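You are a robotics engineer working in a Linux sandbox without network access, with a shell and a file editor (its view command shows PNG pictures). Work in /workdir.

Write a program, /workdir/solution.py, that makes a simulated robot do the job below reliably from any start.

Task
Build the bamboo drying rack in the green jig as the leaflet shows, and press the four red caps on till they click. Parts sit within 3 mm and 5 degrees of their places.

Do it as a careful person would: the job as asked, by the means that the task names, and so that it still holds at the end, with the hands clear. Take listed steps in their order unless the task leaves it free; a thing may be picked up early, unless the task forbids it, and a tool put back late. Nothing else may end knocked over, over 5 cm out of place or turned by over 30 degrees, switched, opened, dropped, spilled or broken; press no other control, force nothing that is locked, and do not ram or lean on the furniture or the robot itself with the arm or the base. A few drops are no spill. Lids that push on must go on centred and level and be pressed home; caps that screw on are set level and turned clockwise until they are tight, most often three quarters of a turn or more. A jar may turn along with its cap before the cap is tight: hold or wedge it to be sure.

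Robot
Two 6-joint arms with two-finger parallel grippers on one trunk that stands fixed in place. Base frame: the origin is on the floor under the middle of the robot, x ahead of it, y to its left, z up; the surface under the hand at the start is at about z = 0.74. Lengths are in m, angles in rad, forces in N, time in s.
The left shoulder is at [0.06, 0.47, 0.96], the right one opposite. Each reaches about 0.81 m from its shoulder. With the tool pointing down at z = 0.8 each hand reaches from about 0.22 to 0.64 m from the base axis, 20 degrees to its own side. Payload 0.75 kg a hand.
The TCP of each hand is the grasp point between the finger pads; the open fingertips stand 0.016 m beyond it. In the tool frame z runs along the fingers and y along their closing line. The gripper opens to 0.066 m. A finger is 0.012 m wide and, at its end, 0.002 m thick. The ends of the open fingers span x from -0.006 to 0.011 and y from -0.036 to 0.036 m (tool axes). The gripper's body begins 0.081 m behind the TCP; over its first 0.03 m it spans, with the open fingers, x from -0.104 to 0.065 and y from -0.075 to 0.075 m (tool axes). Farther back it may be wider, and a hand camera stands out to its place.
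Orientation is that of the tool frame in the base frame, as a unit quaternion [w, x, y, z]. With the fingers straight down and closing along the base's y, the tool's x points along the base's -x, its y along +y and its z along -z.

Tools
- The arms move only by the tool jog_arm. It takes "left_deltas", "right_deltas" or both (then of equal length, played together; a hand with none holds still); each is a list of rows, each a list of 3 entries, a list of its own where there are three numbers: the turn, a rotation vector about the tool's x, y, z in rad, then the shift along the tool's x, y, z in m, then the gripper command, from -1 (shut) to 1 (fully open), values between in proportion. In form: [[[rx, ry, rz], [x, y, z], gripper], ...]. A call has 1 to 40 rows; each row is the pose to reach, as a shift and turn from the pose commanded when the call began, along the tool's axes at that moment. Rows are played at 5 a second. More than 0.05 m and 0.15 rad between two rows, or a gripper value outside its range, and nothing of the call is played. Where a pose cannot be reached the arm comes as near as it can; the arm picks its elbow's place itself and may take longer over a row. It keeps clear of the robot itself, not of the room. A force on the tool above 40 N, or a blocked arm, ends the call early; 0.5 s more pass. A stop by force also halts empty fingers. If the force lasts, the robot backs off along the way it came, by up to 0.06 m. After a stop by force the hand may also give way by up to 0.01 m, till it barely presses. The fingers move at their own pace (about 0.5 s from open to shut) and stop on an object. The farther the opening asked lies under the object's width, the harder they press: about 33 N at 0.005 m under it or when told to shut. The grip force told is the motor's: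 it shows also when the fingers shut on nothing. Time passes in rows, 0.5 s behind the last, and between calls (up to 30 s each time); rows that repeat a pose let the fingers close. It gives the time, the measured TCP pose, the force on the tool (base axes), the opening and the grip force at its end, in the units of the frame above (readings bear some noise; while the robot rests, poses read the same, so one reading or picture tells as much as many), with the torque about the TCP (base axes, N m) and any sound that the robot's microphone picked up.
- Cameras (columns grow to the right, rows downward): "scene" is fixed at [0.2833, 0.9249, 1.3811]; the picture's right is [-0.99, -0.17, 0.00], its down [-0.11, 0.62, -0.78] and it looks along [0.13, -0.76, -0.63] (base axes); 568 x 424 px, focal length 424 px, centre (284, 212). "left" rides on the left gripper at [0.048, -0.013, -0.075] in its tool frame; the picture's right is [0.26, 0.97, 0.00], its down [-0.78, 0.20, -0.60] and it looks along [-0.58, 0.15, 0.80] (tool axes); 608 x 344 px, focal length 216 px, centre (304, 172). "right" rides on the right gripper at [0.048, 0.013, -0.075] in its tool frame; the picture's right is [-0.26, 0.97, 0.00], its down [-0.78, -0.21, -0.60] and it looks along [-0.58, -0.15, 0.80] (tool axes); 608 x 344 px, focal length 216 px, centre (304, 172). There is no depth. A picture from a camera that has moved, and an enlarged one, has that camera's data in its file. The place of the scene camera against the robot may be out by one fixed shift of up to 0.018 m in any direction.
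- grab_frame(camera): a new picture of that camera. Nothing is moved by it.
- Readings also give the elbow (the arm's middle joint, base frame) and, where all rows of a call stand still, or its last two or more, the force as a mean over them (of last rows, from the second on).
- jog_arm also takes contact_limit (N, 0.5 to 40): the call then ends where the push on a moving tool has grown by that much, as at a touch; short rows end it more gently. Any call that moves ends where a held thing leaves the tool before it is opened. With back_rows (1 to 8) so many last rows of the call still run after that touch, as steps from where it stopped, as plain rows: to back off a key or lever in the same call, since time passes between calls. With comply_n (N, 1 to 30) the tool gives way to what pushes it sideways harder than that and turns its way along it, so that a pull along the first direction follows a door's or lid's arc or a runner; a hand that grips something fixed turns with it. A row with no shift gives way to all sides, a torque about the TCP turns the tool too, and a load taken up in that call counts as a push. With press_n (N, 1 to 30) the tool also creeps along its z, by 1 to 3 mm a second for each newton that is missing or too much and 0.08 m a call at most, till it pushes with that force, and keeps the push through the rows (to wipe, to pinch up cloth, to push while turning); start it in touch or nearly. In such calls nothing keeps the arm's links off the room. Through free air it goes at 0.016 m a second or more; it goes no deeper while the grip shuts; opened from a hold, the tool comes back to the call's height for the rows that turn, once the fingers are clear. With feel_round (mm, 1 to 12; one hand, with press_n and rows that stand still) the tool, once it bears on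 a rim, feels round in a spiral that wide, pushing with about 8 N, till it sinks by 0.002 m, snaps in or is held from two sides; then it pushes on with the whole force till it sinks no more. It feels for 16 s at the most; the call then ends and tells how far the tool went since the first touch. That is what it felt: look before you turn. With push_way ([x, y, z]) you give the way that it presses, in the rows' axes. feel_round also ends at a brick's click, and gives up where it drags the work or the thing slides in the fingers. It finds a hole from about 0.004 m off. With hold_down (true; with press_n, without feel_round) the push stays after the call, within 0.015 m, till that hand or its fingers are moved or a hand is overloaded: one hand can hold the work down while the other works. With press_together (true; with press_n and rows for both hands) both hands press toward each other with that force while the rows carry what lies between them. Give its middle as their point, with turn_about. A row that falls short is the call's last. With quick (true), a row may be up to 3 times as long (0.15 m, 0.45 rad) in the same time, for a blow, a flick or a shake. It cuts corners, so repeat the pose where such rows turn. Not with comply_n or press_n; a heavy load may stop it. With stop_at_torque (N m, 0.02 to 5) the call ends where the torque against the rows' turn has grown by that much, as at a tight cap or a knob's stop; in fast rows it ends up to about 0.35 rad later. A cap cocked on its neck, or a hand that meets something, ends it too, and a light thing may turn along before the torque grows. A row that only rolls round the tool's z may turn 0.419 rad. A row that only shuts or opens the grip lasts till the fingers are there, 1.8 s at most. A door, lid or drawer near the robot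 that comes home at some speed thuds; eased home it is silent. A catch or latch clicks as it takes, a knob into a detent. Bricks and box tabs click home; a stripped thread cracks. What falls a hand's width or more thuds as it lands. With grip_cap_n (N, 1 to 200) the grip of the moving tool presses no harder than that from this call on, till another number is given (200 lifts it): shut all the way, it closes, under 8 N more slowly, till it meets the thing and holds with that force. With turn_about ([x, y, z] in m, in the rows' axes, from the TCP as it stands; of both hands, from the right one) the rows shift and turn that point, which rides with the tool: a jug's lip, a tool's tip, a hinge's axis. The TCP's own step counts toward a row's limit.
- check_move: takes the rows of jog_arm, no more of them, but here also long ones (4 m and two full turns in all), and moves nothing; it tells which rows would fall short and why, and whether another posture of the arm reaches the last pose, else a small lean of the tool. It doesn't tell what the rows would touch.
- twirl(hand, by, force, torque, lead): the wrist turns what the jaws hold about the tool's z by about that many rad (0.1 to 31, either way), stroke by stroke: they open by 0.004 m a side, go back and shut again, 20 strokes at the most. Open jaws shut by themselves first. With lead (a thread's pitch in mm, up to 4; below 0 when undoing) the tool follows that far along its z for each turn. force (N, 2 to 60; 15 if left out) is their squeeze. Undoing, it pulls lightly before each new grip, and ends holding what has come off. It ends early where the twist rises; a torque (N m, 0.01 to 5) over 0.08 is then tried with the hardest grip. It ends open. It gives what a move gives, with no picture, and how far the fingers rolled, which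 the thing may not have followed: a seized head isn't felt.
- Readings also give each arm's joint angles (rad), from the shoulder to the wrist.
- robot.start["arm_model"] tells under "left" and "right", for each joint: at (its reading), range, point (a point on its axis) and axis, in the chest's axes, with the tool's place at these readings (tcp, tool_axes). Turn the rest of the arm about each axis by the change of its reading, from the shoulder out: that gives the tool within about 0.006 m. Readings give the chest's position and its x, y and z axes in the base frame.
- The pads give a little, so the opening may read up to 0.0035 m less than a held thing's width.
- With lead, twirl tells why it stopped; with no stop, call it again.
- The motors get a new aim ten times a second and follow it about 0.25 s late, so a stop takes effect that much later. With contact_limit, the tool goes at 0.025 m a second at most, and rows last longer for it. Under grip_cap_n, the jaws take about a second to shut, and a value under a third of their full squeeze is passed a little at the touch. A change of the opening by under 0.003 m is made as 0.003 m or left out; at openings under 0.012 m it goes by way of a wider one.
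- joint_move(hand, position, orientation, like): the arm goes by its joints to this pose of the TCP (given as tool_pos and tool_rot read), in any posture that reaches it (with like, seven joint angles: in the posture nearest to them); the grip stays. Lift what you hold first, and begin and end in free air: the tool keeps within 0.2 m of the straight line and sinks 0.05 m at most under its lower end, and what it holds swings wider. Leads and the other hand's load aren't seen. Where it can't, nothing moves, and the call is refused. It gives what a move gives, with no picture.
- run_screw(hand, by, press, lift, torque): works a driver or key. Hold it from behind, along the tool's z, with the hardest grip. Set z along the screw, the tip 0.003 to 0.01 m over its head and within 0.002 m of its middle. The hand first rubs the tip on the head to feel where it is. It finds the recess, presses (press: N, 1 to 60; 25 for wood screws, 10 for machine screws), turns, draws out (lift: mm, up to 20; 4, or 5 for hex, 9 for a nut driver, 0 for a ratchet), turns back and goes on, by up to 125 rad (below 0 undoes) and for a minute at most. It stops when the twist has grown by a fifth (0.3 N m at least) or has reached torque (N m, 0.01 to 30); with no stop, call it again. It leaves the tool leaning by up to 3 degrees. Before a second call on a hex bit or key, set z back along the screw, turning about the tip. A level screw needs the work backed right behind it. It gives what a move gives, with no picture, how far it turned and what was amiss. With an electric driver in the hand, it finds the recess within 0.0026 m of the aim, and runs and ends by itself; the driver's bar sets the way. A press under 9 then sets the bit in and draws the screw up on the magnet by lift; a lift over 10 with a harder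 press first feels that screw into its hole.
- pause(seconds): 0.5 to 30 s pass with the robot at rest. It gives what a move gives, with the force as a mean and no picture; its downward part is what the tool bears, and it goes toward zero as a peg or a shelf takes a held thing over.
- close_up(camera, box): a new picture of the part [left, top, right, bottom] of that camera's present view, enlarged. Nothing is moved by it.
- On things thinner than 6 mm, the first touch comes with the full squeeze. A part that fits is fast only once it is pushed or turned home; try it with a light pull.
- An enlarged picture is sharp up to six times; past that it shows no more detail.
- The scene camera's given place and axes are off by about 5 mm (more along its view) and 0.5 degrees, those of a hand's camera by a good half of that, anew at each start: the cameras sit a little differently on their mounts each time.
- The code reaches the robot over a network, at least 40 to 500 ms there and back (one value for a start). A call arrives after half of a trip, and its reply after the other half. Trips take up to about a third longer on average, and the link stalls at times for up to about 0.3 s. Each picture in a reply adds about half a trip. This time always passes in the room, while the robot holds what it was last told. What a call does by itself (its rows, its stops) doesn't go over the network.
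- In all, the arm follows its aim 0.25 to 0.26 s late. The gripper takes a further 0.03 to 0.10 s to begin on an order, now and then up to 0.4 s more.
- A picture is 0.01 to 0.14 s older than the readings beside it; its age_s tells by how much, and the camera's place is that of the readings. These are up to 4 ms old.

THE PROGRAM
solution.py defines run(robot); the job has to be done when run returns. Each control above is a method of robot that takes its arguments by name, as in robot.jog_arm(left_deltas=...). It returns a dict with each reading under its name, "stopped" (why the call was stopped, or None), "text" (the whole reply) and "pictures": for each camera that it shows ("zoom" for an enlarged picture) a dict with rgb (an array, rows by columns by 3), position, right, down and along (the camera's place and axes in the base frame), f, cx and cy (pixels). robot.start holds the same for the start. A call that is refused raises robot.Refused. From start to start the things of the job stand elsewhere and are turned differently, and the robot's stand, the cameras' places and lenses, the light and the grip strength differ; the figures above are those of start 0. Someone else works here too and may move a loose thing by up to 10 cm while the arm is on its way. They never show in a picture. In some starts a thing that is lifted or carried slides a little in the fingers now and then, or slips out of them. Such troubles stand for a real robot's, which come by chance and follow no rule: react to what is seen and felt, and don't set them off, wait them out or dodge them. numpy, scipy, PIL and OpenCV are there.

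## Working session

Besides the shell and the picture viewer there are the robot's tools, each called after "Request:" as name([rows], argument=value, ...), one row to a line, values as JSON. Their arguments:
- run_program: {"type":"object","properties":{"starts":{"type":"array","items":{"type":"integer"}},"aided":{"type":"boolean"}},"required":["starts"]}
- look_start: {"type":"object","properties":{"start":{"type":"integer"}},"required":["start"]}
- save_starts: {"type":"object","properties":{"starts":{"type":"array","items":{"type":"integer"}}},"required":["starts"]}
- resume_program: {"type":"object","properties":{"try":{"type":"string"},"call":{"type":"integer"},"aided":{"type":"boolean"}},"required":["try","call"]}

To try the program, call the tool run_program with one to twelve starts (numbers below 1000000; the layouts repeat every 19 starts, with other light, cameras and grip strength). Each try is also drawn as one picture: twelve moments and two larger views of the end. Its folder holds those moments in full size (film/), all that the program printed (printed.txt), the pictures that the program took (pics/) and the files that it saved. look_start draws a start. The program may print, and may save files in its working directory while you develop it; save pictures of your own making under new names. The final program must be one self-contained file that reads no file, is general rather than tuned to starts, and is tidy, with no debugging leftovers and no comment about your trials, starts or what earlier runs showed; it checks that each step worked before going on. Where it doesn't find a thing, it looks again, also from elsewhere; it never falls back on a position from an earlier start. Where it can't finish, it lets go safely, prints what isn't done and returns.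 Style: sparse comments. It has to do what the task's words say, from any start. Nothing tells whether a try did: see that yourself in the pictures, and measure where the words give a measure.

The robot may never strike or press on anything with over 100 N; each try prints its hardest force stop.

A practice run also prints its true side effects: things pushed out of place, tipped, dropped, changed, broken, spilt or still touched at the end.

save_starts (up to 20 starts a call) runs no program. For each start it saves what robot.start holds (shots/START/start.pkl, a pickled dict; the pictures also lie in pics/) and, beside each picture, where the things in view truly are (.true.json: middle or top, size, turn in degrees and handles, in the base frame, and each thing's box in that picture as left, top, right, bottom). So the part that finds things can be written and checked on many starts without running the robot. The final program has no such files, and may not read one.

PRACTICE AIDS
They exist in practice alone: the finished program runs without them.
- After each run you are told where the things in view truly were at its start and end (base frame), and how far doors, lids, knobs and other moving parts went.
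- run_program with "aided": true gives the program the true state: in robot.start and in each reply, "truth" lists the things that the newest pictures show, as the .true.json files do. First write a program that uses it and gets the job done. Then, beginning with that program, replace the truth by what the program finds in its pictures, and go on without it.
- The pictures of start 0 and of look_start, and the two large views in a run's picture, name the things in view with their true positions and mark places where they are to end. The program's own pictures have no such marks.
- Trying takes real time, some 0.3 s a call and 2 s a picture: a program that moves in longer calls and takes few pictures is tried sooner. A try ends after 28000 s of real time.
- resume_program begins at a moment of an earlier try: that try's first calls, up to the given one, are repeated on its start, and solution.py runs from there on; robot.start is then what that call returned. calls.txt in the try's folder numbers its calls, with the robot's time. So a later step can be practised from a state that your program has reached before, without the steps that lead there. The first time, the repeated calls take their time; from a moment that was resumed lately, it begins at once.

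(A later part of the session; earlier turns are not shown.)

```bash
cd /workdir; cat dev/src/f_calib.py dev/src/g_bench.py
```

```text
# ---------------------------------------------------------------- looking

FREE_SPREAD = np.r_[[0.03] * 3, [0.1] * 3]


def tool_turn(yaw, lean=0.0, roll=0.0):
    """Fingers down, leaning toward the heading yaw; the hand's camera looks that way too."""
    return rz(yaw) @ rx(roll) @ ry(-lean) @ DOWN


class Eyes:
    """Finds the jig, calibrates both arms on it and chooses where to look from."""

    def __init__(self, robot):
        self.robot = robot
        self.arms = {hand: Arm(robot, hand) for hand in HANDS}
        self.table = 0.74
        self.jig = None
        self.sightings = []
        self.tints = {hand: [] for hand in HANDS}

    def other(self, arm):
        return self.arms["right" if arm.hand == "left" else "left"]

    def nearest_arm(self, point):
        return min(self.arms.values(), key=lambda arm: norm(arm.shoulder - point))

    def park(self, arm):
        spot = arm.shoulder + [0.24, arm.side * 0.02, 0.1]
        if norm(arm.tool[:3, 3] - spot) > 0.04:
            self.travel(arm, pose(DOWN, spot), self.table + 0.16)

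    def travel(self, arm, goal, height, pace=0.035):
        """Moves to the goal, no lower than the height on the way."""
        here, goals = arm.tool, []
        if norm(goal[:2, 3] - here[:2, 3]) > 0.03 or norm(rotvec(goal[:3, :3] @ here[:3, :3].T)) > 0.3:
            goals = [arm.raised(T, height) for T in (here, goal) if T[2, 3] < height - 0.005]
        arm.move(*goals, goal, pace=pace)

    def viewpoint(self, arm, target, yaw, lean, distance, sight=(-0.33, 0, 0.94)):
        """The tool pose from which the camera sees the target in that direction, or None."""
        R = tool_turn(yaw, lean)
        T = pose(R, target - R @ (unit(np.array(sight)) * distance + arm.mount[:3, 3]))
        behind = self.jig is not None and T[0, 3] > self.jig[0, 3] + 0.16
        if T[2, 3] < self.table + 0.11 or T[0, 3] < 0.2 or behind or arm.side * T[1, 3] < -0.12:
            return None
        return T if arm.posture(T) is not None and arm.stretch(T) < arm.span - 0.02 else None

    def frame(self, arm, points, margin=14):
        """A picture enlarged on the points."""
        first = self.robot.start["pictures"][arm.hand]
        size = np.array(first["rgb"].shape[1::-1])
        X = apply(inv(arm.tool @ arm.lens()), points)
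        X = X[X[:, 2] > 0.02]
        if not len(X):
            return arm.picture()
        uv = first["f"] * X[:, :2] / X[:, 2:] + [first["cx"], first["cy"]]
        lo, hi = np.clip(uv.min(0) - margin, 0, size), np.clip(uv.max(0) + margin, 0, size)
        share = max(((hi - lo) / size).max(), 0.2)
        if share > 0.9:
            return arm.picture()
        lo = np.clip((lo + hi - share * size) / 2, 0, size * (1 - share))
        return arm.picture(np.r_[lo, lo + share * size])

    def spot_jig(self, views):
        chart = Chart((0.0, -0.9), (1.0, 1.8), self.table + PLATE_HEIGHT, 0.005)
        for view in views:
            chart.add(view)
        score, turned = chart.rectangles(chart.evidence(PLATE), 0.23, 0.31, 0.03, np.arange(-90, 90, 3) * DEG)
        at = np.unravel_index(score.argmax(), score.shape)
        return pose(rz(turned[at]), chart.points[at]) if score[at] > 0.25 else None

    def find_jig(self):
        for arm in self.arms.values():
            self.park(arm)
        scene = View(next(iter(self.robot.grab_frame(camera="scene")["pictures"].values())))
        self.jig = self.spot_jig([scene])
        for arm in self.arms.values():
            for y in (0.1, 0.35):
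                if self.jig is None:
                    self.travel(arm, pose(DOWN, (0.3, arm.side * y, self.table + 0.33)), self.table + 0.2)
                    self.jig = self.spot_jig([arm.picture()])
            self.park(arm)
        if self.jig is None:
            raise Trouble("the green jig was not found")

    def sight_jig(self, view, guess, reaches):
        fit = Fit(JIG, guess, [view], FREE_SPREAD, reaches=reaches)
        if fit.share < 0.6 or fit.support < 100:
            return None
        floor = np.diag(np.r_[[0.15 * MM] * 3, [0.03 * DEG] * 3] ** 2)
        uv = view.project(apply(fit.T, [(x, y, 0) for x in np.linspace(-0.1, 0.1, 15) for y in np.linspace(-0.09, 0.09, 15)]))
        colour = view.colours(uv[None])[0, view.clear(uv)]
        if len(colour) > 30:
            tints = self.tints[view.arm.hand]
            tints.append(PLATE_COLOUR / np.median(colour / colour[:, 1:2].clip(1), axis=0))
            view.arm.tint = np.median(tints, axis=0)
        return view, inv(view.T) @ fit.T, np.linalg.cholesky(np.linalg.inv(fit.covariance + floor)).T

    def adjust(self):
        """Solves for the jig's pose and both arms' errors from all sightings."""
        arms = list(self.arms.values())

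        def unpack(v):
            cals = {arm.hand: CAL_MEAN + CAL_SPREAD * v[4 + 16 * i:20 + 16 * i] for i, arm in enumerate(arms)}
            return pose(rz(v[3] / 100), v[:3] / 100), cals

        def misses(v):
            jig, cals = unpack(v)
            out = [v[4:]]
            for view, seen, weight in self.sightings:
                cal = cals[view.arm.hand]
                e = weight @ untwist(inv(jig) @ view.tool(cal) @ view.arm.lens(cal) @ seen)
                out.append(e * (1 + e @ e / 25) ** -0.25)
            return np.concatenate(out)

        v = np.concatenate([100 * self.jig[:3, 3], [100 * heading(self.jig)]]
                           + [(arm.cal - CAL_MEAN) / CAL_SPREAD for arm in arms])
        result = least_squares(misses, v, max_nfev=8, ftol=1e-3)
        self.jig, cals = unpack(result.x)
        for arm in arms:
            arm.cal = cals[arm.hand]
        self.table = self.jig[2, 3] - PLATE_HEIGHT
        trace("adjust", self, result)

    def calibration_poses(self, arm, count):
        random = np.random.default_rng(0)
        options = []
        for _ in range(1500):
            yaw, lean = -arm.side * random.uniform(-0.6, 2.0), random.uniform(-0.45, 0.6)
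            target = apply(self.jig, np.r_[random.uniform(-0.04, 0.04, 2), 0])
            T = self.viewpoint(arm, target, yaw, lean, random.uniform(0.22, 0.55), (-0.42, random.uniform(-0.1, 0.1), 0.9))
            if T is not None:
                options.append((T, arm.posture(T) * [2, 1.5, 1.5, 1.5, 1, 0.7], norm(T[:3, 3] - target)))
            if len(options) == 120:
                break
        if not options:
            raise Trouble("the jig is out of sight")
        chosen = [min(options, key=lambda o: abs(o[2] - 0.3) + norm(rotvec(o[0][:3, :3] @ DOWN)) / 5)]
        while len(chosen) < count:
            chosen.append(max(options, key=lambda o: min(norm(o[1] - c[1]) for c in chosen) / (0.15 + o[2])))
        tour = [chosen.pop(0)]
        while chosen:
            tour.append(chosen.pop(int(np.argmin([norm(c[1] - tour[-1][1]) for c in chosen]))))
        return [T for T, _, _ in tour]

    def calibrate(self):
        corners = np.array([(x, y, 0) for x in (-0.115, 0.115) for y in (-0.155, 0.155)])
        views = []
        for arm in sorted(self.arms.values(), key=lambda a: norm(a.shoulder - self.jig[:3, 3])):
            seen = 0
            for T in self.calibration_poses(arm, 12):
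                self.travel(arm, T, self.table + 0.12)
                view = self.frame(arm, apply(self.jig, corners), 14 if seen > 1 else 45)
                views.append(view)
                sighting = self.sight_jig(view, self.jig, (12, 6, 3, 1.5)) if seen else None
                if sighting is None:
                    guess = self.spot_jig([view])
                    sighting = None if guess is None else self.sight_jig(view, guess, (25, 15, 8, 4, 2, 1.5))
                if sighting:
                    self.sightings.append(sighting)
                    seen += 1
                    if seen in (1, 2, 4, 7):
                        self.adjust()
            if seen < 4:
                raise Trouble(f"the {arm.hand} camera could not make out the jig")
            self.park(arm)
        self.adjust()
        for view in views:
            view.update()
        self.sightings = [s for s in (self.sight_jig(view, self.jig, (3, 1.5)) for view in views) if s]
        self.adjust()
        for view in views:
            view.update()
        return views



LOOK_TURNS = [(yaw, lean) for yaw in np.arange(-12, 12) * np.pi / 12 for lean in np.arange(-0.3, 0.65, 0.15)]
LOOK_ROTATIONS = np.array([tool_turn(*turn) for turn in LOOK_TURNS])
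LOOK_SIGHTS = unit(np.array([(x, y, 1) for x in (-0.15, -0.3, -0.5, -0.8) for y in (-0.4, 0, 0.4)]))


class Bench(Eyes):
    """Keeps track of the parts."""

    def __init__(self, robot):
        super().__init__(robot)
        self.parts = []
        self.bearers = []
        self.views = []

    @property
    def clear_height(self):
        return self.table + 0.125

    def things(self, *without):
        return [(JIG, self.jig)] + [(part.shape, part.T) for part in self.parts if part not in without]

    def placed(self, kind):
        return [part for part in self.parts if part.kind == kind and part.placed]

    def loose(self, kind):
        return [part for part in self.parts if part.kind == kind and not part.placed]

    def on_jig(self, T):
        return (np.abs(apply(inv(self.jig), T[:3, 3])) < JIG.bounds[1])[:2].all()

    def lookout(self, arm, points, side, distance, yaw):
        """The best tool pose to see the points from, about that far toward that side and with about that heading."""
        first, lens = self.robot.start["pictures"][arm.hand], arm.lens()
        centre, size = np.array([first["cx"], first["cy"]]), np.array(first["rgb"].shape[1::-1])
        free = unhidden(lens, OPEN, first["f"], centre, size)
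        turn, sight, far = (a.ravel() for a in np.meshgrid(np.arange(len(LOOK_TURNS)), np.arange(len(LOOK_SIGHTS)),
                                                           [0.85, 1, 1.2, 1.5, 1.9]))
        T = np.tile(np.eye(4), (len(turn), 1, 1))
        T[:, :3, :3] = R = LOOK_ROTATIONS[turn]
        back = -np.einsum("nij,nj->ni", R, LOOK_SIGHTS[sight])
        T[:, :3, 3] = p = points.mean(0) + back * distance * far[:, None] - R @ lens[:3, 3]
        effort = arm.effort(T)
        fine = np.isfinite(effort) & (p[:, 2] > self.table + 0.115) & (arm.side * p[:, 1] > -0.2)
        fine &= (p[:, 0] > 0.18) & (p[:, 0] < self.jig[0, 3] + 0.2)
        T, turn, back, far, effort = T[fine], turn[fine], back[fine], far[fine], effort[fine]
        X = apply(inv(lens), (points - T[:, None, :3, 3]) @ T[:, :3, :3])
        uv = (first["f"] * X[..., :2] / np.maximum(X[..., 2:], 1e-3) + centre).astype(int)
        inside = ((uv > 8) & (uv < size - 8)).all(-1)
        uv *= inside[..., None]
        shown = (inside & (free[uv[..., 1], uv[..., 0]] > 0)).mean(1)
        yaws, leans = np.array(LOOK_TURNS)[turn].T
        cost = 1.2 * np.log(far) + 2 * norm(back - unit(np.array(side)), axis=1) - 5 * shown + 0.1 * effort
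        cost += 0.25 * np.abs(wrap(yaws - yaw)) + 0.2 * np.abs(leans)
        for i in np.argsort(cost)[:200]:
            if arm.posture(T[i]) is not None:
                return T[i]
        raise Trouble("a place is out of sight")

    def take_over(self, arm):
        self.park(self.other(arm))

    def look(self, arm, points, side=(0, 0, 1), distance=0.22, yaw=None):
        self.take_over(arm)
        goal = self.lookout(arm, points, side, distance, heading(arm.tool) + np.pi if yaw is None else yaw)
        arm.opening = OPEN
        self.travel(arm, goal, self.clear_height)
        return self.frame(arm, points, 22)

    def look_down(self, x, y, half, arm=None):
        arm = arm or self.arms["left" if y > 0 else "right"]
        steps = np.linspace(-half, half, 6)
        points = np.array([(x + dx, y + dy, self.table + 0.01) for dx in steps for dy in steps])
        return self.look(arm, points, distance=2.4 * half, yaw=0)

    def survey(self, wide=False, expected=()):
        """Looks over the whole table and lists the loose parts anew."""
        x, y = self.jig[:2, 3]
        columns = np.array([0.56, 0.33, 0.11, -0.11, -0.33, -0.56] if wide else [0.44, 0.22, 0, -0.22, -0.44])
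        rows = (-0.07, 0.08, 0.23) if wide else (-0.01, 0.2)
        views = [self.look_down(x + dx, y + dy, 0.14)
                 for i, dy in enumerate(columns) for dx in rows[::(-1) ** i]]
        chart = Chart((x - 0.24, y - 0.68), (0.64, 1.32), self.table + 0.014, 0.003)
        for view in views:
            chart.add(view)
        expected = list(expected) + [(part.kind, part.T) for part in self.parts if not part.placed]
        self.parts = [part for part in self.parts if part.placed]
        for kind in SHAPES:
            guesses = [T for name, T in expected if name == kind]
            for guess in guesses + [settled(SHAPES[kind], T, self.things()) for T in candidates(chart, kind, self.table)]:
                known = self.placed(kind) + self.loose(kind)
                beyond = guess[0, 3] > x + (0.24 if kind == "slat" else 0.38)
                if len(known) == COUNTS[kind] or beyond or any(overlap(part.T, guess, kind) for part in known):
                    continue
                T = confirm(kind, guess, views, self.things(), 1 * MM, (4 if kind in THIN else 1.5) * MM)
                if T is None or any(overlap(part.T, T, kind) for part in known):
                    continue
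                if kind != "slat" or self.on_jig(T) or stands_out(views, SHAPES[kind], T, self.things()):
                    self.parts.append(Part(kind, T))
        self.bearers = self.bearers or [part.T for part in self.loose("slat")
                                        if part.T[2, 3] > self.table + 0.01 and norm(part.T[2, :2]) < 0.06]
        trace("survey", self, chart, views)

    def views_of(self, arm, part, yaw=None):
        shape = part.shape
        points = apply(part.T, np.vstack([shape.core, shape.pegs, shape.bounds, shape.bounds * [1, -1, 1]]))
        across = unit(np.cross([0, 0, 1], part.T[:3, 0]))
        if part.kind == "cap":
            points = part.middle + 0.025 * np.array([(1, 0, 0), (-1, 0, 0), (0, 1, 0), (0, -1, 0), (0, 0, 0)])
        if part.kind == "cap" and quarters(part.T) % 2 == 0:
            across = unit(np.cross([0, 0, 1], part.middle - arm.shoulder))
        distance = 0.2 if shape.length < 0.25 else 0.23
        self.views = [self.look(arm, points, [0, 0, 1] + s * 0.35 * across, distance, yaw) for s in (-1, 1)]
        return self.views

    def measure(self, part, views, *guesses):
        for guess in (part.T, *guesses):
            T = confirm(part.kind, guess, views, self.things(part), 0.35 * MM, (1.5 if part.kind == "cap" else 4) * MM)
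            if T is not None:
                part.T = T
                return
        raise Trouble(f"a {part.kind} is not where it was expected")

    def anchor(self, view, *without, held=()):
        """The small shift by which the jig and the rack lie off in this view; the view is corrected by it."""
        riders = [(part.shape, part.T) for part in self.parts if part.placed and part not in without]
        hiding = [(part.shape, part.T) for part in self.parts if not part.placed or part in without] + list(held)
        spread = np.r_[[1.5 * MM] * 3, [0.15 * DEG] * 3]
        fit = Fit(JIG, self.jig, [view], spread, nearby(hiding, self.jig), (4, 2, 1), riders=riders)
        off = fit.T @ inv(self.jig)
        view.T = inv(off) @ view.T
        return off
```

```bash
cd /workdir; cat dev/src/h_plan.py
```

```text
# ---------------------------------------------------------------- grips

TIP = 0.016
TIPPING = 12 * DEG
LEANS = np.arange(-20, 51, 5) * DEG
LAST_RESORT = 15
GRIP_OPENINGS = (0.044, 0.038, 0.033)
BODY = np.array([(x, y, -0.081) for x in np.linspace(-0.104, 0.065, 14) for y in np.linspace(-0.075, 0.075, 13)
                 if abs(x) < 0.045 or abs(y) < 0.04])
Carry = namedtuple("Carry", "cost arm grip end opening turns")


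def finger_points(opening):
    return np.array([(x * (0.006 + 0.22 * back), side * (opening / 2 + y * (0.003 + 0.5 * back)), TIP - back)
                     for back in (0, 0.006, 0.013, 0.021, 0.03, 0.04, 0.055)
                     for x in (-1, 0, 1) for y in (0, 1) for side in (-1, 1)])


def grip_at(x, floor, yaw, lean, back):
    """The tool pose that has its pads, that far behind their tips, at x and the tips' lowest edge at the floor."""
    R = tool_turn(yaw, lean)
    z = floor + back * np.cos(lean) + 0.006 * abs(np.sin(lean))
    return pose(R, np.array([x, 0, z]) - R @ [0, 0, TIP - back])


@lru_cache
def grips(kind, style="flat"):
    """Tool poses in the frame by which the part is gripped, and their costs."""
    round_about, outward = np.arange(24) * np.pi / 12, LEANS[LEANS > -0.01]
    if kind == "cap" and style == "tipped":
        found = [(grip_at(0, 0.004 * (k % 2 == 0), k * np.pi / 2, lean, 0.004), 2 * (k % 2 == 0)) for k in range(4)
                 for lean in np.arange(-35, 51, 5) * DEG]
    elif kind == "cap":
        found = [(grip_at(0, 0.005, yaw, lean, 0.006), (lean / 0.4) ** 2) for yaw in round_about for lean in outward]
        found += [(grip_at(0, 0.009, yaw, lean * DEG, 0.005), LAST_RESORT) for yaw in round_about for lean in (50, 55)]
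    elif style == "dowel":
        found = [(grip_at(x, 0.024, yaw, lean, 0.01), (lean / 0.5) ** 2 + 2 * np.cos(yaw) ** 2)
                 for x in (-DOWEL_X, DOWEL_X) for yaw in round_about for lean in outward]
    else:
        floor, best = (0.001 if kind in THIN else 0.003), (0.021 if kind in ("rail", "cover") else 0)
        found = [(grip_at(x, floor, yaw, lean, 0.004), (lean / 0.45) ** 2 + ((abs(x) - best) / 0.028) ** 2
                  + 1.5 * (kind == "cover" and x * np.cos(yaw) >= 0))
                 for x in np.arange(-2, 3) * 0.021 for yaw in (0, np.pi) for lean in LEANS]
    return tuple(np.array(column) for column in zip(*found))


def variants(kind, T):
    count = 24 if kind == "cap" else 2
    return np.array([T @ pose(rz(2 * np.pi * i / count)) for i in range(count)])


def as_gripped(part):
    """The pose by which to set the fingers: a strip that lies rolled is taken across its corners."""
    roll = roll_of(part.T)
    if quarters(part.T):
        return shift(z=part.shape.height / 2 - 0.004) @ rolled(part.T, part.shape, -roll)
    if abs(roll) < 4 * DEG or part.kind not in THIN:
        return rolled(part.T, part.shape, -roll)
    if abs(roll) < 12 * DEG:
        return part.T
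    kept = np.sign(roll) * np.clip(abs(roll) - 20 * DEG, 0, 20 * DEG)
    lowest = HALF_WIDTH * abs(np.sin(roll)) + part.shape.height / 2 * (np.cos(roll) - np.cos(kept))
    return shift(z=0.022 * abs(np.sin(kept)) - lowest) @ rolled(part.T, part.shape, kept - roll)


def toppling(part, turns):
    """How a tipped part is held on its stop so that, let go, it topples by none or one quarter turn toward upright."""
    sides = np.array([part.shape.bounds[1, 1], part.shape.height / 2])
    high, wide = sides if quarters(part.T) % 2 else sides[::-1]
    angle = np.arctan(wide / high) + 12 * DEG
    if part.kind == "cap":
        angle = (62 if quarters(part.T) == 2 else 51) * DEG
    angle *= turns
    return pose(rx(-angle), (0, -0.007 * turns, high * np.cos(angle) + wide * abs(np.sin(angle)))) @ shift(z=-0.004)


class Planner(Bench):
    """Chooses arm and grip for a part, and a stop on the way where one hand cannot do it alone."""

    def __init__(self, robot):
        super().__init__(robot)
        self.failed = []
        self.care = 1.0

    def doubt(self, tools):
        """Extra costs for tool poses like those in which something went wrong."""
        return sum(4 * np.exp(-(norm(tools[..., :3, 3] - T[:3, 3], axis=-1) / 0.018) ** 2
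                              - 6 * (1 - (tools[..., :3, 1] @ T[:3, 1]) ** 2)) for T in self.failed)

    def room(self, tool, opening, things):
        """How much room the open hand has in that pose."""
        fingers, body = apply(tool, finger_points(opening)), apply(tool, BODY)
        gaps = [body[:, 2].min() - self.table - 0.016]
        for shape, T in nearby(things, tool, 0.33):
            gaps += [shape.distance(apply(inv(T), fingers)).min(), shape.distance(apply(inv(T), body)).min() - 0.012]
        return min(gaps)

    def opening_for(self, tool, things):
        for margin in (0.004, 0.002, 0):
            for opening in GRIP_OPENINGS:
                if self.room(tool, opening, things) > margin:
                    return opening
        return None

    def reachable(self, arm, tool):
        return all(arm.posture(shift(z=z) @ tool, self.care) is not None for z in (0, self.clear_height - tool[2, 3]))

    def carry(self, part, start, ends, end_costs=0.0, style="flat", extra=0.0, later=False, turns=0):
        """The best way for one hand to bring the part from the start to one of the ends, or None.

        Later means: when the rack stands."""
        G, costs = grips(part.kind, style)
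        H = toppling(part, turns) @ G if style == "tipped" else G
        above = (H[:, 2, :3] @ BODY.T).min(1) + H[:, 2, 3] > 0.015
        costs = np.where(above & (costs * self.care < LAST_RESORT), costs, np.inf)
        arms, things = list(self.arms.values()), self.things(part)
        if later:
            things = self.things(part, *(other for other in self.parts if other.kind != "cap"))
            things += [(SHAPES[kind], self.jig @ seat) for kind, seat in SEATS if kind != "cap"]
        table = np.array([costs + extra + arm.effort(start @ G) + arm.effort(ends[:, None] @ H) for arm in arms])
        table += np.reshape(end_costs, (-1, 1)) + self.doubt(start @ G) + self.doubt(ends[:, None] @ H)
        rolls = [pose(rx(a)) for a in ((-TIPPING, TIPPING) if (part.kind, style) == ("foot", "flat") else (0,))]
        for _ in range(150):
            a, e, g = np.unravel_index(table.argmin(), table.shape)
            if not np.isfinite(table[a, e, g]):
                break
            opening = self.opening_for(start @ G[g], things) if self.reachable(arms[a], start @ G[g]) else None
            if opening is None:
                table[a, :, g] = np.inf
            elif (self.room(ends[e] @ H[g], 0.03, things) < -0.001
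                  or not all(self.reachable(arms[a], ends[e] @ roll @ H[g]) for roll in rolls)):
                table[a, e, g] = np.inf
            else:
                return Carry(table[a, e, g], arms[a], G[g], ends[e], opening, turns)
        return None

    def onward_costs(self, kind, stops, ends, end_costs=0.0):
        """What it costs to bring a part from each of the stops on to the best of the ends."""
        G, costs = grips(kind)
        return np.min([(costs + (arm.effort(ends[:, None] @ G) + np.reshape(end_costs, (-1, 1))).min(0)
                        + arm.effort(stops[:, None] @ G)).min(1) for arm in self.arms.values()], axis=0)

    def footprint(self, part, margin):
        length, width = part.shape.bounds[1, :2] + margin
        return np.array([(x, y, 0) for x in np.linspace(-length, length, int(length / 0.005) + 2)
                         for y in np.linspace(-width, width, 5)])

    def vacant(self, part, T, margin):
        P = apply(T, self.footprint(part, margin)) + [0, 0, 0.004]
        return all(shape.distance(apply(inv(S), P)).min() > 0.002 for shape, S in nearby(self.things(part), T))

    def rests(self, part):
        """Known places where the part can be laid down."""
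        stops = []
        if part.kind == "foot":
            stops = [self.jig @ pose(rz(yaw), (x, y, 0)) for x in (-0.05, 0, 0.05) for y in np.arange(-3, 4) * 0.025
                     for yaw in np.arange(24) * np.pi / 12]
            stops = [T for T in stops if (np.abs(apply(inv(self.jig) @ T, self.footprint(part, 0))[:, :2]) < [0.125, 0.15]).all()]
        if part.kind == "slat":
            on_teeth = [self.jig @ shift(0, k * NOTCH_PITCH, 0.034) for k in (-1.5, -0.5, 0.5, 1.5)]
            stops = [T for S in on_teeth + self.bearers for T in variants("slat", pose(rz(heading(S)), S[:3, 3]))]
        return [T for T in stops if self.vacant(part, T, 0.007)]

    def bare_spots(self, part, around):
        """Places on the bare table near a point, after a fresh look."""
        chart = Chart(around - 0.25, (0.5, 0.5), self.table, 0.004)
        for dx in (-0.07, 0.07):
            chart.add(self.look_down(around[0] + dx, around[1], 0.14))
        bare = cv2.blur(chart.evidence(TABLE, FOOT), (2, 2)) > 0
        outline, stops = self.footprint(part, 0.012), []
        turns = [0] if part.kind == "cap" else np.arange(12) * np.pi / 6
        step = 0.01 if part.kind == "cap" else 0.025
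        for x in np.arange(max(around[0] - 0.15, self.jig[0, 3] - 0.05), min(around[0] + 0.15, self.jig[0, 3] + 0.2), step):
            for y in np.arange(-0.15, 0.15, step) + around[1]:
                for turn in turns:
                    T = pose(rz(turn), (x, y, self.table))
                    i, j = np.clip((apply(T, outline)[:, :2] - chart.corner) / chart.cell + 0.5, 0, len(bare) - 1).astype(int).T
                    if bare[i, j].mean() > 0.97 and self.vacant(part, T, 0.012):
                        stops.append(T)
        return stops

    def relay(self, part, stops, target, extra, twice=False):
        """The best way to one of the stops from which the part can be taken to the target, or to a second stop."""
        if not stops:
            return None
        kind, stops, ends = part.kind, np.array(stops), variants(part.kind, target)
        onward = self.onward_costs(kind, stops, ends)
        if twice:
            onward = self.onward_costs(kind, stops, stops, onward)
            onward += 30 * norm(stops[:, :2, 3] - target[:2, 3], axis=1)
        start, style = as_gripped(part), "tipped" if quarters(part.T) else "flat"
        order = np.argsort(onward + 1e-3 * norm(stops[:, :3, 3] - start[:3, 3], axis=1))[:150 if kind == "cap" else 1200]
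        stops, onward = stops[order], onward[order]
        if kind == "cap":
            stops, onward = np.concatenate([variants("cap", T) for T in stops]), np.repeat(onward, 24)
        for _ in range(10):
            way = self.carry(part, start, stops, onward, style, extra, turns=0 if twice else np.sign(quarters(part.T)))
            if way is None and (kind, style) == ("foot", "flat"):
                way = self.carry(part, start, stops, onward, "dowel")
            if way is None or twice or self.carry(part, way.end, ends, later=kind == "cap"):
                return way
            onward[norm(stops[:, :3, 3] - way.end[:3, 3], axis=1) < 0.005] = np.inf
        return None

    def detour(self, part, target, extra):
        """The way to a stop, for a part that no hand can take straight to the target."""
        if quarters(part.T) == 2:
            out = part.middle - self.nearest_arm(part.middle).shoulder
            part.T = pose(rz(np.arctan2(-out[0], out[1])) @ rx(np.pi), part.T[:3, 3])
        stops = self.rests(part)
        way = self.relay(part, stops, target, extra)
        for around in (np.array([self.jig[0, 3], self.jig[1, 3] / 2 - 0.1]), part.middle[:2]):
            if way is None:
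                stops += self.bare_spots(part, around)
                way = self.relay(part, stops, target, extra)
        for self.care, twice in ((1.0, True), (0.2, False), (0.2, True)):
            way = way or self.relay(part, stops, target, extra, twice)
        self.care = 1.0
        return way

    def direct(self, part, target, extra=0.0):
        if abs(roll_of(part.T)) > 12 * DEG:
            return None
        return self.carry(part, as_gripped(part), variants(part.kind, target), extra=extra)

    def grip_costs(self, part):
        """Extra costs for fingers that would come down on clutter beside a cap."""
        if part.kind != "cap" or quarters(part.T):
            return 0.0
        tools = part.T @ grips("cap")[0]
        tips = np.array([(x, s * y, TIP, 1) for x in (-0.005, 0.005) for y in (0.017, 0.023, 0.029) for s in (-1, 1)])
        P = (tools @ tips.T).transpose(0, 2, 1)[..., :3]
        P[..., 2] = part.T[2, 3]
        bare = np.max([view.likeness(view.colours(view.project(P)))[..., [TABLE, FOOT]].sum(-1) for view in self.views], axis=0)
        return 5 * (1 - bare.mean(1))
```

```bash
cd /workdir; cat dev/src/i_build.py
```

```text
# ---------------------------------------------------------------- handling

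# How far above its seat a part first meets what guides it in, and how far from its middle those guides are.
ENTRY = {"foot": 0.006, "rail": 0.036, "slat": 0.008, "cover": 0.02, "cap": 0.012}
GUIDE_X = {"rail": HOLE_X, "slat": DOWEL_X, "cover": HOLE_X, "cap": 0.0}
RUN_UP = 0.018
SWINGS = np.array([1, 1, -1, -1, 1, 1, -1, -1, 0]) * 1.2 * DEG
# A foot goes in with one corner first: that corner's x, y and z in mm, roll and pitch in degrees, push and weight in N.
SLIDE = [(-2.5, -2.5, 1.5, 12, 2.3, 0, 0), (1.5, 1.5, 0, 12, 2.3, 0, 1.5), (1.5, 1.5, 0, 12, 1, 3.5, 2.5),
         (1, 1.5, 0, 0, 0, 2.5, 5), (0, 0, 0, 0, 0, 0, 4)]
# How a part may lie off between the pads: held firmly, pivoted, slid, and held by a dowel or by its corners.
FIRM = np.array([1.2 * MM, 0.5 * MM, 1 * MM, 1.2 * DEG, 0.7 * DEG, 0.4 * DEG])
PIVOTED = np.array([1.2 * MM, 0.5 * MM, 1.2 * MM, 1.2 * DEG, 6 * DEG, 0.4 * DEG])
SLID = np.array([10 * MM, 0.6 * MM, 4 * MM, 2 * DEG, 4 * DEG, 0.5 * DEG])
ASKEW = np.array([5 * MM, 5 * MM, 4 * MM, 12 * DEG, 6 * DEG, 4 * DEG])
SEARCH = np.array([(0, 0), (1, 1), (-1, -1), (0, 0), (1, -1), (-1, 1)]) * MM


def clicked(arm):
    return "snap" in arm.heard or "click" in arm.heard


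def pinched(part, held, gap):
    """The pose in the hand, centred between the pads and squared up to them."""
    x, _, z = apply(inv(held), [0, 0, 0.011])
    if part.kind == "cap" or part.kind == "foot" and gap < 0.015:
        pinch, closing = [round(x / DOWEL_X) * DOWEL_X, 0, z], held[1, :3] * [1, 1, 0]
    else:
        pinch, closing = [x, 0, part.shape.height / 2], held[1, :3] * [0, 1, abs(held[1, 2]) > 0.15]
    R = rot(np.cross(held[:3, :3] @ unit(closing), [0, 1, 0])) @ held[:3, :3]
    return pose(R, apply(held, pinch) * [1, 0, 1] - R @ pinch)


class Builder(Planner):
    """Takes, carries and seats the parts."""

    def __init__(self, robot):
        super().__init__(robot)
        self.held = None
        self.origin = None
        self.search = cycle(SEARCH)
        self.play = 1.2 * MM

    def target(self, kind, seat):
        """The seat, moved to suit the parts under it as they really lie."""
        T = self.jig @ seat
        if kind == "foot":
            return T
        if kind == "slat":
            guides = [apply(rail.T, [k * NOTCH_PITCH, 0, 0.008]) for rail in self.placed("rail") for k in range(-2, 3)]
        else:
            guides = [apply(foot.T, [x, 0, 0.05]) for foot in self.placed("foot") for x in (-DOWEL_X, DOWEL_X)]
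        local = apply(inv(T), guides)
        if kind == "cap":
            return T @ shift(*local[norm(local[:, :2], axis=1).argmin(), :2])
        a, b = sorted(local[np.abs(local[:, 1]) < 0.02, :2].tolist())
        x, y = np.mean([a, b], axis=0)
        return T @ pose(rz(np.arctan2(b[1] - a[1], b[0] - a[0])), (x / 2 if kind == "slat" else x, y, 0))

    def lower(self, arm, goal, entry=0.0, within=None):
        """Steers down to the entry above the goal, and lingers there until it is within so much sideways.

        Ends at a touch; returns the height that is left."""
        free, lingered, asked, last = 0.8 + 1.2 / norm(arm.tool[:2, 3] - arm.shoulder[:2]), 0, 0.0, None
        for _ in range(60):
            tool = arm.tool
            miss, turn = goal[:3, 3] - tool[:3, 3], rotvec(goal[:3, :3] @ tool[:3, :3].T)
            left = -miss[2]
            trace("lower", arm, miss, turn, free)
            if asked and last[0] - left > 0.7 * asked:
                free = max(free, min(arm.force[2], free + 0.7))
                arm.note_trail(last[1])
            elif arm.force[2] > free + (6 if last is None else 2.5):
                break
            aligned = within is None or lingered > 6 or norm(miss[:2]) + 0.07 * abs(turn[2]) < within
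            if left < entry + 0.5 * MM or within and aligned and left < entry + 3 * MM:
                break
            asked, last = min(np.clip((left - entry) / 3, 1.5 * MM, 6 * MM), left + 0.3 * MM), (left, arm.q)
            if not aligned and left < entry + 4 * MM:
                asked, lingered = 0, lingered + 1
            asked += np.clip(-arm.lag, 0, 4 * MM)
            arm.nudge(np.r_[0.6 * miss[:2], -asked], 0.6 * turn * (norm(turn) > 0.23 * DEG))
        return left

    def sink(self, arm, goal):
        """Goes straight down until it bears on something; returns the height that is left above the goal."""
        firm, last = 4 + 1.2 / norm(arm.tool[:2, 3] - arm.shoulder[:2]), np.inf
        for _ in range(20):
            left = arm.tool[2, 3] - goal[2, 3]
            trace("lower", arm, goal[:3, 3] - arm.tool[:3, 3], np.zeros(3), firm)
            if left < 0 or arm.force[2] > firm + 6 * (last - left > 1.5 * MM):
                break
            arm.nudge([0, 0, -np.clip(left / 2, 3 * MM, 6 * MM)])
            last = left
        return left

    def slide(self, arm, goal):
        """Steers sideways to the goal."""
        way = unit((goal - arm.tool)[:3, 3] * [1, 1, 0])
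        arm.take_up(way)
        for _ in range(12):
            miss = (goal - arm.tool)[:3, 3] * [1, 1, 0]
            trace("lower", arm, goal[:3, 3] - arm.tool[:3, 3], np.zeros(3), 1)
            if miss @ way < 0.3 * MM:
                break
            arm.nudge(0.5 * miss + 0.2 * MM * way)

    def draw_out(self, arm, goal):
        """Steers straight up to the goal, turning evenly on the way."""
        if norm((goal - arm.tool)[:2, 3]) > 1.5 * MM:
            self.slide(arm, goal)
        arm.take_up((0, 0, 1))
        for _ in range(30):
            miss = goal[:3, 3] - arm.tool[:3, 3]
            trace("lower", arm, miss, np.zeros(3), 0)
            if miss[2] < 0:
                break
            turn = rotvec(goal[:3, :3] @ arm.tool[:3, :3].T)
            arm.nudge(np.r_[0.6 * miss[:2], 3 * MM], turn * min(0.5, 4 * MM / miss[2]))

    def stir(self, arm, part, rim, held):
        """Bears lightly on the rim and circles wider and wider. Tells whether both ends dropped in, and the hold."""
        arm.nudge([0, 0, (rim - arm.tool @ held)[2, 3] - MM], rows=2)
        start, push = arm.command, arm.yielding(np.array([0, 0, -2.5]))
        out = unit((start[:3, 3] - arm.shoulder) * [1, 1, 0])
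        axes = np.array([5 * MM * out, np.cross([0, 0, 9 * MM], out)])
        level = (rim @ inv(held))[2, 3]
        for lap in range(7):
            path = []
            for i, swing in enumerate(SWINGS * (part.kind != "cap")):
                t = lap + (i + 1) / len(SWINGS)
                step = min(t / 5, 1) * np.array([np.cos(np.pi * t), np.sin(np.pi * t)]) @ axes
                path.append(moved(start, min(t, 1) * push + np.r_[step[:2], -0.5 * MM * t, 0, 0, swing]))
            arm.play(path)
            trace("peck", part.kind, "stirred", arm.tool[2, 3] - level)
            if arm.tool[2, 3] < level - 3.5 * MM:
                held = self.in_hand(arm, part, arm.picture())
                T = inv(rim) @ arm.tool @ held
                tilt = GUIDE_X[part.kind] * abs(T[2, 0])
                trace("peck", part.kind, "high end", T[2, 3] + tilt)
                if T[2, 3] + tilt < -2 * MM:
                    return True, held
                if tilt > 6 * MM:
                    break
        return False, held

    def check_hold(self, arm):
        if arm.gap < 0.003:
            raise Trouble(f"the {arm.hand} hand is empty")

    def check_place(self, arm, part):
        """Makes sure, from just above it, that the part still lies where it was measured, and refines that."""
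        view, shape, round_part = arm.picture(), part.shape, part.kind == "cap"
        spread = as_it_lies(np.array([0.0025 if round_part else 0.001, 0.0025, 0.001, 0.02, 0.005, 0.01]), part.T)
        fit = Fit(shape, part.T, [view], spread, nearby(self.things(part), part.T), (5, 3, 1.5))
        colour = resemblance([view], crest(shape, fit.T), shape.material, (shape, fit.T), [])[1]
        if part.kind == "foot":
            colour = max(colour, resemblance([view], shape.pegs, DOWEL, (shape, fit.T), [])[1], 0.3)
        off = (apply(fit.T, shape.core) - apply(part.T, shape.core)) * [1, 1, 0]
        if not round_part:
            off -= np.outer(off @ part.T[:3, 0], part.T[:3, 0])
        trace("pregrasp", part, fit, 0, colour)
        if fit.share + colour < 0.8 or norm(off, axis=1).max() > 0.006:
            raise Trouble(f"a {part.kind} has been moved")
        part.T = shift(*off.mean(0)) @ part.T

    def rise(self, arm):
        arm.take_up((0, 0, 1))
        arm.move(shift(z=0.03) @ arm.tool, arm.raised(arm.tool, self.clear_height), pace=0.02)

    def bring(self, arm, goal):
        """Carries what the hand holds to the goal, well above the dowels; a foot held by its dowel hangs low."""
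        self.travel(arm, goal, self.clear_height + (0.055 if 0.003 < arm.gap < 0.015 else 0.015))

    def grasp(self, part, way):
        arm = way.arm
        self.take_over(arm)
        arm.opening = way.opening
        self.travel(arm, shift(z=0.03 + part.shape.height / 2) @ as_gripped(part) @ way.grip, self.clear_height)
        self.check_place(arm, part)
        goal = as_gripped(part) @ way.grip
        self.failed.append(goal)
        if self.lower(arm, goal) > 0.004:
            raise Trouble(f"the fingers did not get round a {part.kind}")
        arm.set_fingers(0)
        self.check_hold(arm)
        self.held, self.origin = pinched(part, inv(arm.tool) @ part.T, arm.gap), None
        trace("picked", arm, part, self.held)
        self.failed[-1] = way.end @ way.grip

    def pick(self, part, way):
        self.grasp(part, way)
        self.origin = way.arm.tool
        self.rise(way.arm)

    def in_hand(self, arm, part, view):
        """Measures how the part lies between the fingers."""
        self.check_hold(arm)
        tool = view.tool()
        turn = pose(rz(np.arctan2(-self.held[1, 0], self.held[1, 1]) * (part.kind == "cap")))
        guess, others = tool @ self.held @ turn, nearby(self.things(part), tool)
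        askew = part.kind != "cap" and (arm.gap < 0.015 or abs(self.held[1, 2]) > 0.15)
        pivot = apply(inv(guess) @ tool, [0, 0, 0.011])
        fit = firm = Fit(part.shape, guess, [view], FIRM, others, (4, 2, 1), pivot=pivot)
        trace("in_hand", "in_hand", fit, guess)
        for spread, x, gain in ((ASKEW if askew else PIVOTED, 0, 0.05), *((SLID, x, 0.2) for x in (0, -0.008, 0.008))):
            if fit.share + gain > 0.98:
                break
            loose = Fit(part.shape, guess, [view], spread, others, (12, 8, 4, 2, 1), guess @ shift(x), pivot=pivot)
            trace("in_hand", "   try %.0f" % (spread[0] * 1e3), loose, guess)
            if loose.share > fit.share + gain and loose.support > fit.support + 4:
                fit = loose
                trace("in_hand", "LOOSE %.0f" % (spread[0] * 1e3), fit, guess)
        if fit is not firm:
            self.held = pinched(part, inv(tool) @ fit.T @ inv(turn), arm.gap)
        if fit.share < 0.35:
            raise Trouble(f"a {part.kind} has shifted in the hand")
        return inv(tool) @ fit.T @ inv(turn)

    def let_go(self, arm, opening):
        self.failed.pop()
        arm.set_fingers(opening)
        self.rise(arm)

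    def lay_down(self, part, way):
        arm = way.arm
        self.bring(arm, shift(z=0.07) @ way.end @ way.grip)
        held = self.in_hand(arm, part, arm.picture())
        flat = rolled(held, part.shape, -roll_of(way.end @ way.grip @ held)) if part.kind in THIN else held
        goal = way.end @ inv(flat)
        arm.move(shift(z=0.03) @ goal, pace=0.02)
        self.lower(arm, goal, 0.003)
        self.sink(arm, shift(z=-0.014) @ goal)
        part.T = arm.tool @ flat
        part.T[2, 3] = part.T[2, 3] if part.kind in THIN else way.end[2, 3]
        arm.take_up()
        self.let_go(arm, way.opening)

    def topple(self, part, way):
        """Sets a part that has tipped over on an edge, past its balance, and draws the fingers away."""
        arm, goal = way.arm, way.end @ toppling(part, way.turns) @ way.grip
        self.bring(arm, shift(z=0.05) @ goal)
        self.check_hold(arm)
        self.lower(arm, goal, 0.003)
        self.sink(arm, shift(z=-0.002) @ goal)
        arm.take_up()
        arm.set_fingers(arm.gap + 0.008)
        arm.move(arm.tool @ shift(z=-0.025), pace=0.005)
        self.let_go(arm, arm.opening)
        part.T = lying(way.end, part.shape, quarters(part.T) - way.turns)

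    def sight(self, arm, part):
        """One picture tells how the part lies in the hand and by how much its seat lies off."""
        view = arm.picture()
        held = self.in_hand(arm, part, view)
        off = self.anchor(view, part, held=[(part.shape, view.tool() @ held)])
        trace("anchor", off, self.jig, part, view.tool() @ held)
        return held, off

    def tipped(self, end, held, signs):
        corner = signs * [SHAPES["foot"].length / 2, HALF_WIDTH, 0]
        return [end @ shift(*corner + signs * at * MM) @ pose(ry(signs[0] * pitch * DEG) @ rx(-signs[1] * roll * DEG))
                @ shift(*-corner) @ inv(held) for *at, roll, pitch, _, _ in SLIDE]

    def bear(self, arm, T, force):
        """Brings the tool toward T, pushing with that force."""
        arm.glide(arm.motor_pose(T, force)[0], (0.25, 0.5, 0.75, 1, 1))

    def slide_in(self, arm, part, end, held):
        """Sets one corner of a foot into the pocket, slides it up to the walls and lays it flat."""
        corners = [np.array([1 if inv(held)[0, 3] > 0 else -1, side, 1]) for side in (-1, 1)]
        corner = min(corners, key=lambda signs: arm.effort(self.tipped(end, held, signs)[0]))
        arm.move(shift(z=0.006 + RUN_UP) @ self.tipped(end, held, corner)[0], pace=0.015)
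        held, off = self.sight(arm, part)
        path = self.tipped(off @ end, held, corner)
        self.lower(arm, path[0])
        self.origin = None
        toward = unit((path[1] - path[0])[:3, 3] * [1, 1, 0])
        for T, (*_, push, weight) in zip(path[1:], SLIDE[1:]):
            self.bear(arm, T, push * toward - [0, 0, weight])
            trace("slide", arm, T)
        return inv(off) @ arm.tool @ held

    def press(self, arm, goal):
        """Pushes straight down, harder and harder, till the cap clicks."""
        for push in (9, 13, 17, 22, 27, 32, 0):
            push *= not clicked(arm)
            self.bear(arm, shift(z=arm.tool[2, 3] - goal[2, 3]) @ goal, [0, 0, -push])
            trace("press", arm, goal)
            if not push:
                return clicked(arm)

    def insert(self, arm, part, end, held):
        """Lowers the part into its seat; where it stays on the rim, lifts it and tries again."""
        kind, entry, origin = part.kind, ENTRY[part.kind], self.origin
        arm.heard = ""
        for aside in (np.zeros(2), next(self.search), next(self.search)):
            above = shift(z=entry + RUN_UP) @ end @ inv(held)
            arm.move(shift(z=0.02) @ above, above, pace=0.01)
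            held, off = self.sight(arm, part)
            seat = off @ end
            aside = aside - 0.4 * MM * unit(arm.tool[:2, 3] - arm.shoulder[:2])
            self.lower(arm, shift(*aside) @ seat @ inv(held), entry + 0.5 * MM, MM)
            self.origin = None
            entered, held = self.stir(arm, part, shift(z=entry) @ seat, held)
            goal = shift(z=2 * MM * (kind == "cover")) @ seat @ inv(held)
            if entered:
                arm.take_up((0, 0, -1))
                left = self.lower(arm, goal, 1 * MM)
                if left > 2 * MM:
                    left = self.sink(arm, goal)
                trace("peck", kind, "in", left)
                if left < min(entry - 4 * MM, 8 * MM):
                    if kind == "cap":
                        self.press(arm, goal)
                    return inv(off) @ arm.tool @ held
            self.draw_out(arm, shift(z=entry + 6 * MM) @ goal)
            self.origin = origin
        raise Trouble(f"a {kind} did not go in")

    def centre(self, arm, part, end):
        """Slides a slat along its notches to the middle."""
        held = inv(arm.tool) @ part.T
        for left in range(4, -1, -1):
            arm.take_up()
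            miss = (end - arm.tool @ held)[:3, 3] @ end[:3, 0]
            trace("lower", arm, miss * end[:3, 0], np.zeros(3), 2)
            if not left or abs(miss) < 0.7 * MM:
                break
            self.slide(arm, shift(*miss * end[:3, 0]) @ arm.tool)
        return arm.tool @ held

    def fit_in(self, part, way):
        arm = way.arm
        self.bring(arm, shift(z=ENTRY[part.kind] + 0.05) @ way.end @ inv(self.held))
        held = self.in_hand(arm, part, arm.picture())
        part.T = (self.slide_in if part.kind == "foot" else self.insert)(arm, part, way.end, held)
        if part.kind == "slat":
            part.T = self.centre(arm, part, way.end)
        else:
            arm.take_up()
        part.clicked = clicked(arm)
        trace("seated", arm, part, way.end)
        self.let_go(arm, min(way.opening, 0.04))

    def press_home(self, arm, part):
        """Presses with the shut fingertips on a cap that stands on its dowel."""
        tools = part.T @ shift(z=0.013) @ grips("cap")[0]
        goal = tools[(grips("cap")[1] + arm.effort(tools)).argmin()]
        self.take_over(arm)
        arm.opening, arm.heard = 0, ""
        self.travel(arm, shift(z=0.025) @ goal, self.clear_height)
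        self.lower(arm, goal)
        part.clicked = self.press(arm, goal)
        self.rise(arm)

    def sits(self, part, seat, lengthwise=3.5 * MM):
        T = inv(self.jig @ seat) @ part.T
        x, y, z = np.abs(T[:3, 3])
        if part.kind == "cap":
            return max(x, y, z) < 3 * MM
        half = part.shape.length / 2
        highest = T[2, 3] + half * abs(T[2, 0]) + HALF_WIDTH * abs(T[2, 1])
        return x < lengthwise and max(y + half * abs(T[1, 0]), z, highest) < 3.5 * MM

    def refine(self, part, guess, views):
        """Fits a part that is known to lie flat in its seat."""
        spread = np.array([(3 if part.kind == "slat" else 0.7) * MM, 0.7 * MM, 0.2 * MM, 0.002, 0.001, 0.004])
        others = nearby(self.things(part), guess)
        part.T = Fit(part.shape, guess, views, spread, others, (2, 1), part.T, 0.2 * MM).T

    def judge(self, part, seat, views):
        """Measures a part that lies at the seat; it counts as placed if it sits there."""
        left_at, part.seat = part.T, None
        part.T = target = min(variants(part.kind, self.target(part.kind, seat)), key=lambda T: norm(T - left_at))
        self.measure(part, views, left_at)
        if self.sits(part, seat):
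            self.refine(part, target, views)
            if part.kind != "slat" or abs((inv(target) @ part.T)[0, 3]) < self.play:
                part.seat = seat
        trace("verify", self, part, seat)

    def follow_guides(self, views):
        """Feet and rails have some play, so they are measured again."""
        for part in self.placed("foot") + self.placed("rail"):
            self.refine(part, part.T, views)

    def verify(self, arm, part, seat):
        views = self.views_of(arm, part)
        for view in views:
            self.anchor(view, part)
        self.judge(part, seat, views)
        if part.placed and part.kind in ("rail", "slat", "cover"):
            self.follow_guides(views)

    def review(self):
        """Looks the rack over; a slat or a top part that has left its seat counts as loose again."""
        placed = [part for kind in SHAPES for part in self.placed(kind)]
        if not placed:
            return
        points = apply(self.jig, [(x, y, 0.03) for x in np.linspace(-0.1, 0.1, 5) for y in np.linspace(-0.14, 0.14, 5)])
        arm = self.nearest_arm(self.jig[:3, 3])
        views = [self.look(arm, points, side, 0.25) for side in ((0, 0.3, 1), (-0.3, 0, 1), (0, -0.3, 1))]
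        for view in views:
            self.anchor(view, *placed)
        self.follow_guides(views)
        for part in placed:
            if part.kind in ("slat", placed[-1].kind):
                with suppress(Trouble):
                    self.judge(part, part.seat, views)

    def choose(self, kind, target):
        for wide in (None, False, True):
            if wide is not None:
                self.survey(wide, [(kind, target)])
            if self.loose(kind):
                parts = [part for part in self.loose(kind) if overlap(target, part.T, kind)] or self.loose(kind)
                ways = [(self.direct(part, target), part) for part in parts]
                return min(ways, key=lambda w: w[0].cost if w[0] else 100 + norm(w[1].middle - target[:3, 3]))
        raise Missing(f"no {kind} was found")

    def step(self, kind, seat):
        """Brings one part a step nearer to the seat."""
        target = self.target(kind, seat)
        way, part = self.choose(kind, target)
        arm = way.arm if way else self.nearest_arm(part.middle)
        if norm(part.T[:3, 3] - target[:3, 3]) < (0.008 if kind == "cap" else 0.005):
            if kind == "cap" and not part.clicked:
                self.press_home(arm, part)
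            self.verify(arm, part, seat)
        else:
            self.measure(part, self.views_of(arm, part, heading(part.T @ way.grip) + np.pi if way else None))
        if part.placed:
            return
        way = self.direct(part, target, self.grip_costs(part))
        trace("way", part, way, "direct")
        if way and kind == "slat" and self.sits(part, seat, 0.012):
            self.grasp(part, way)
            part.T = self.centre(way.arm, part, way.end)
            self.let_go(way.arm, min(way.opening, 0.04))
        elif kind == "slat" and self.placed("cover"):
            raise Trouble("a slat is out of place under the covers")
        elif way:
            self.pick(part, way)
            self.fit_in(part, way)
        if way:
            if kind != "cap" or part.clicked:
                self.verify(way.arm, part, seat)
        else:
            self.pass_on(part, target)

    def pass_on(self, part, target):
        way = self.detour(part, target, self.grip_costs(part))
        trace("way", part, way, "relay")
        if way is None:
            raise Trouble(f"a {part.kind} is out of reach")
        self.pick(part, way)
        (self.topple if quarters(part.T) else self.lay_down)(part, way)

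    def fetch_ahead(self):
        """Brings near those caps that the rack would put out of reach."""
        for part in self.loose("cap"):
            if self.carry(part, part.T, variants("cap", part.T), later=True):
                continue
            try:
                self.measure(part, self.views_of(self.nearest_arm(part.middle), part))
                self.pass_on(part, self.jig @ SEATS[-1][1])
            except Trouble as trouble:
                print(f"Trouble: {trouble}.")
                self.free_hands()

    def free_hands(self):
        """Puts back what is still held, unless it has entered its seat; opens both hands and raises them."""
        for arm in self.arms.values():
            for attempt in range(4):
                try:
                    if arm.opening == 0 and arm.gap > 0.003 and self.origin is not None and attempt < 2:
                        self.bring(arm, shift(z=0.04) @ self.origin)
                        self.lower(arm, self.origin)
                    if arm.opening == 0:
                        arm.set_fingers(0.04)
                    if arm.tool[2, 3] < self.clear_height - 0.02:
                        arm.nudge([0, 0, self.clear_height - arm.command[2, 3]], rows=8)
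                    break
                except Trouble as trouble:
                    print(f"Trouble: {trouble}.")

    def open_seats(self, count=None):
        return [(kind, seat) for kind, seat in SEATS[:count] if not any(part.seat is seat for part in self.parts)]

    def fill(self, count):
        """Fills the first so many seats in their order."""
        tries, lost = Counter(), False
        while self.open_seats(count):
            kind, seat = self.open_seats(count)[0]
            tries[id(seat)] += 1
            if tries[id(seat)] > 12:
                raise Missing(f"a {kind} could not be seated")
            try:
                if lost:
                    self.free_hands()
                    self.review()
                    self.survey(expected=[(kind, self.jig @ seat)])
                lost = False
                self.step(*self.open_seats(count)[0])
            except Trouble as trouble:
                print(f"Trouble: {trouble}.")
                lost = True

    def build(self):
        self.find_jig()
        self.calibrate()
        self.survey()
        self.fetch_ahead()
        for count in (sum(kind in ("foot", "rail", "slat") for kind, _ in SEATS), len(SEATS)):
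            for self.play in np.array([1.3, 1.6, 1.9, 2.2]) * MM:
                self.fill(count)
                self.review()
                if not self.open_seats(count):
                    break
        self.fill(len(SEATS))


def run(robot):
    builder = Builder(robot)
    try:
        builder.build()
    except (Trouble, Missing, robot.Refused) as trouble:
        print(f"Stopped: {trouble}. Not done: {', '.join(kind for kind, _ in builder.open_seats())}.")
        builder.free_hands()
    for arm in builder.arms.values():
        builder.park(arm)
```

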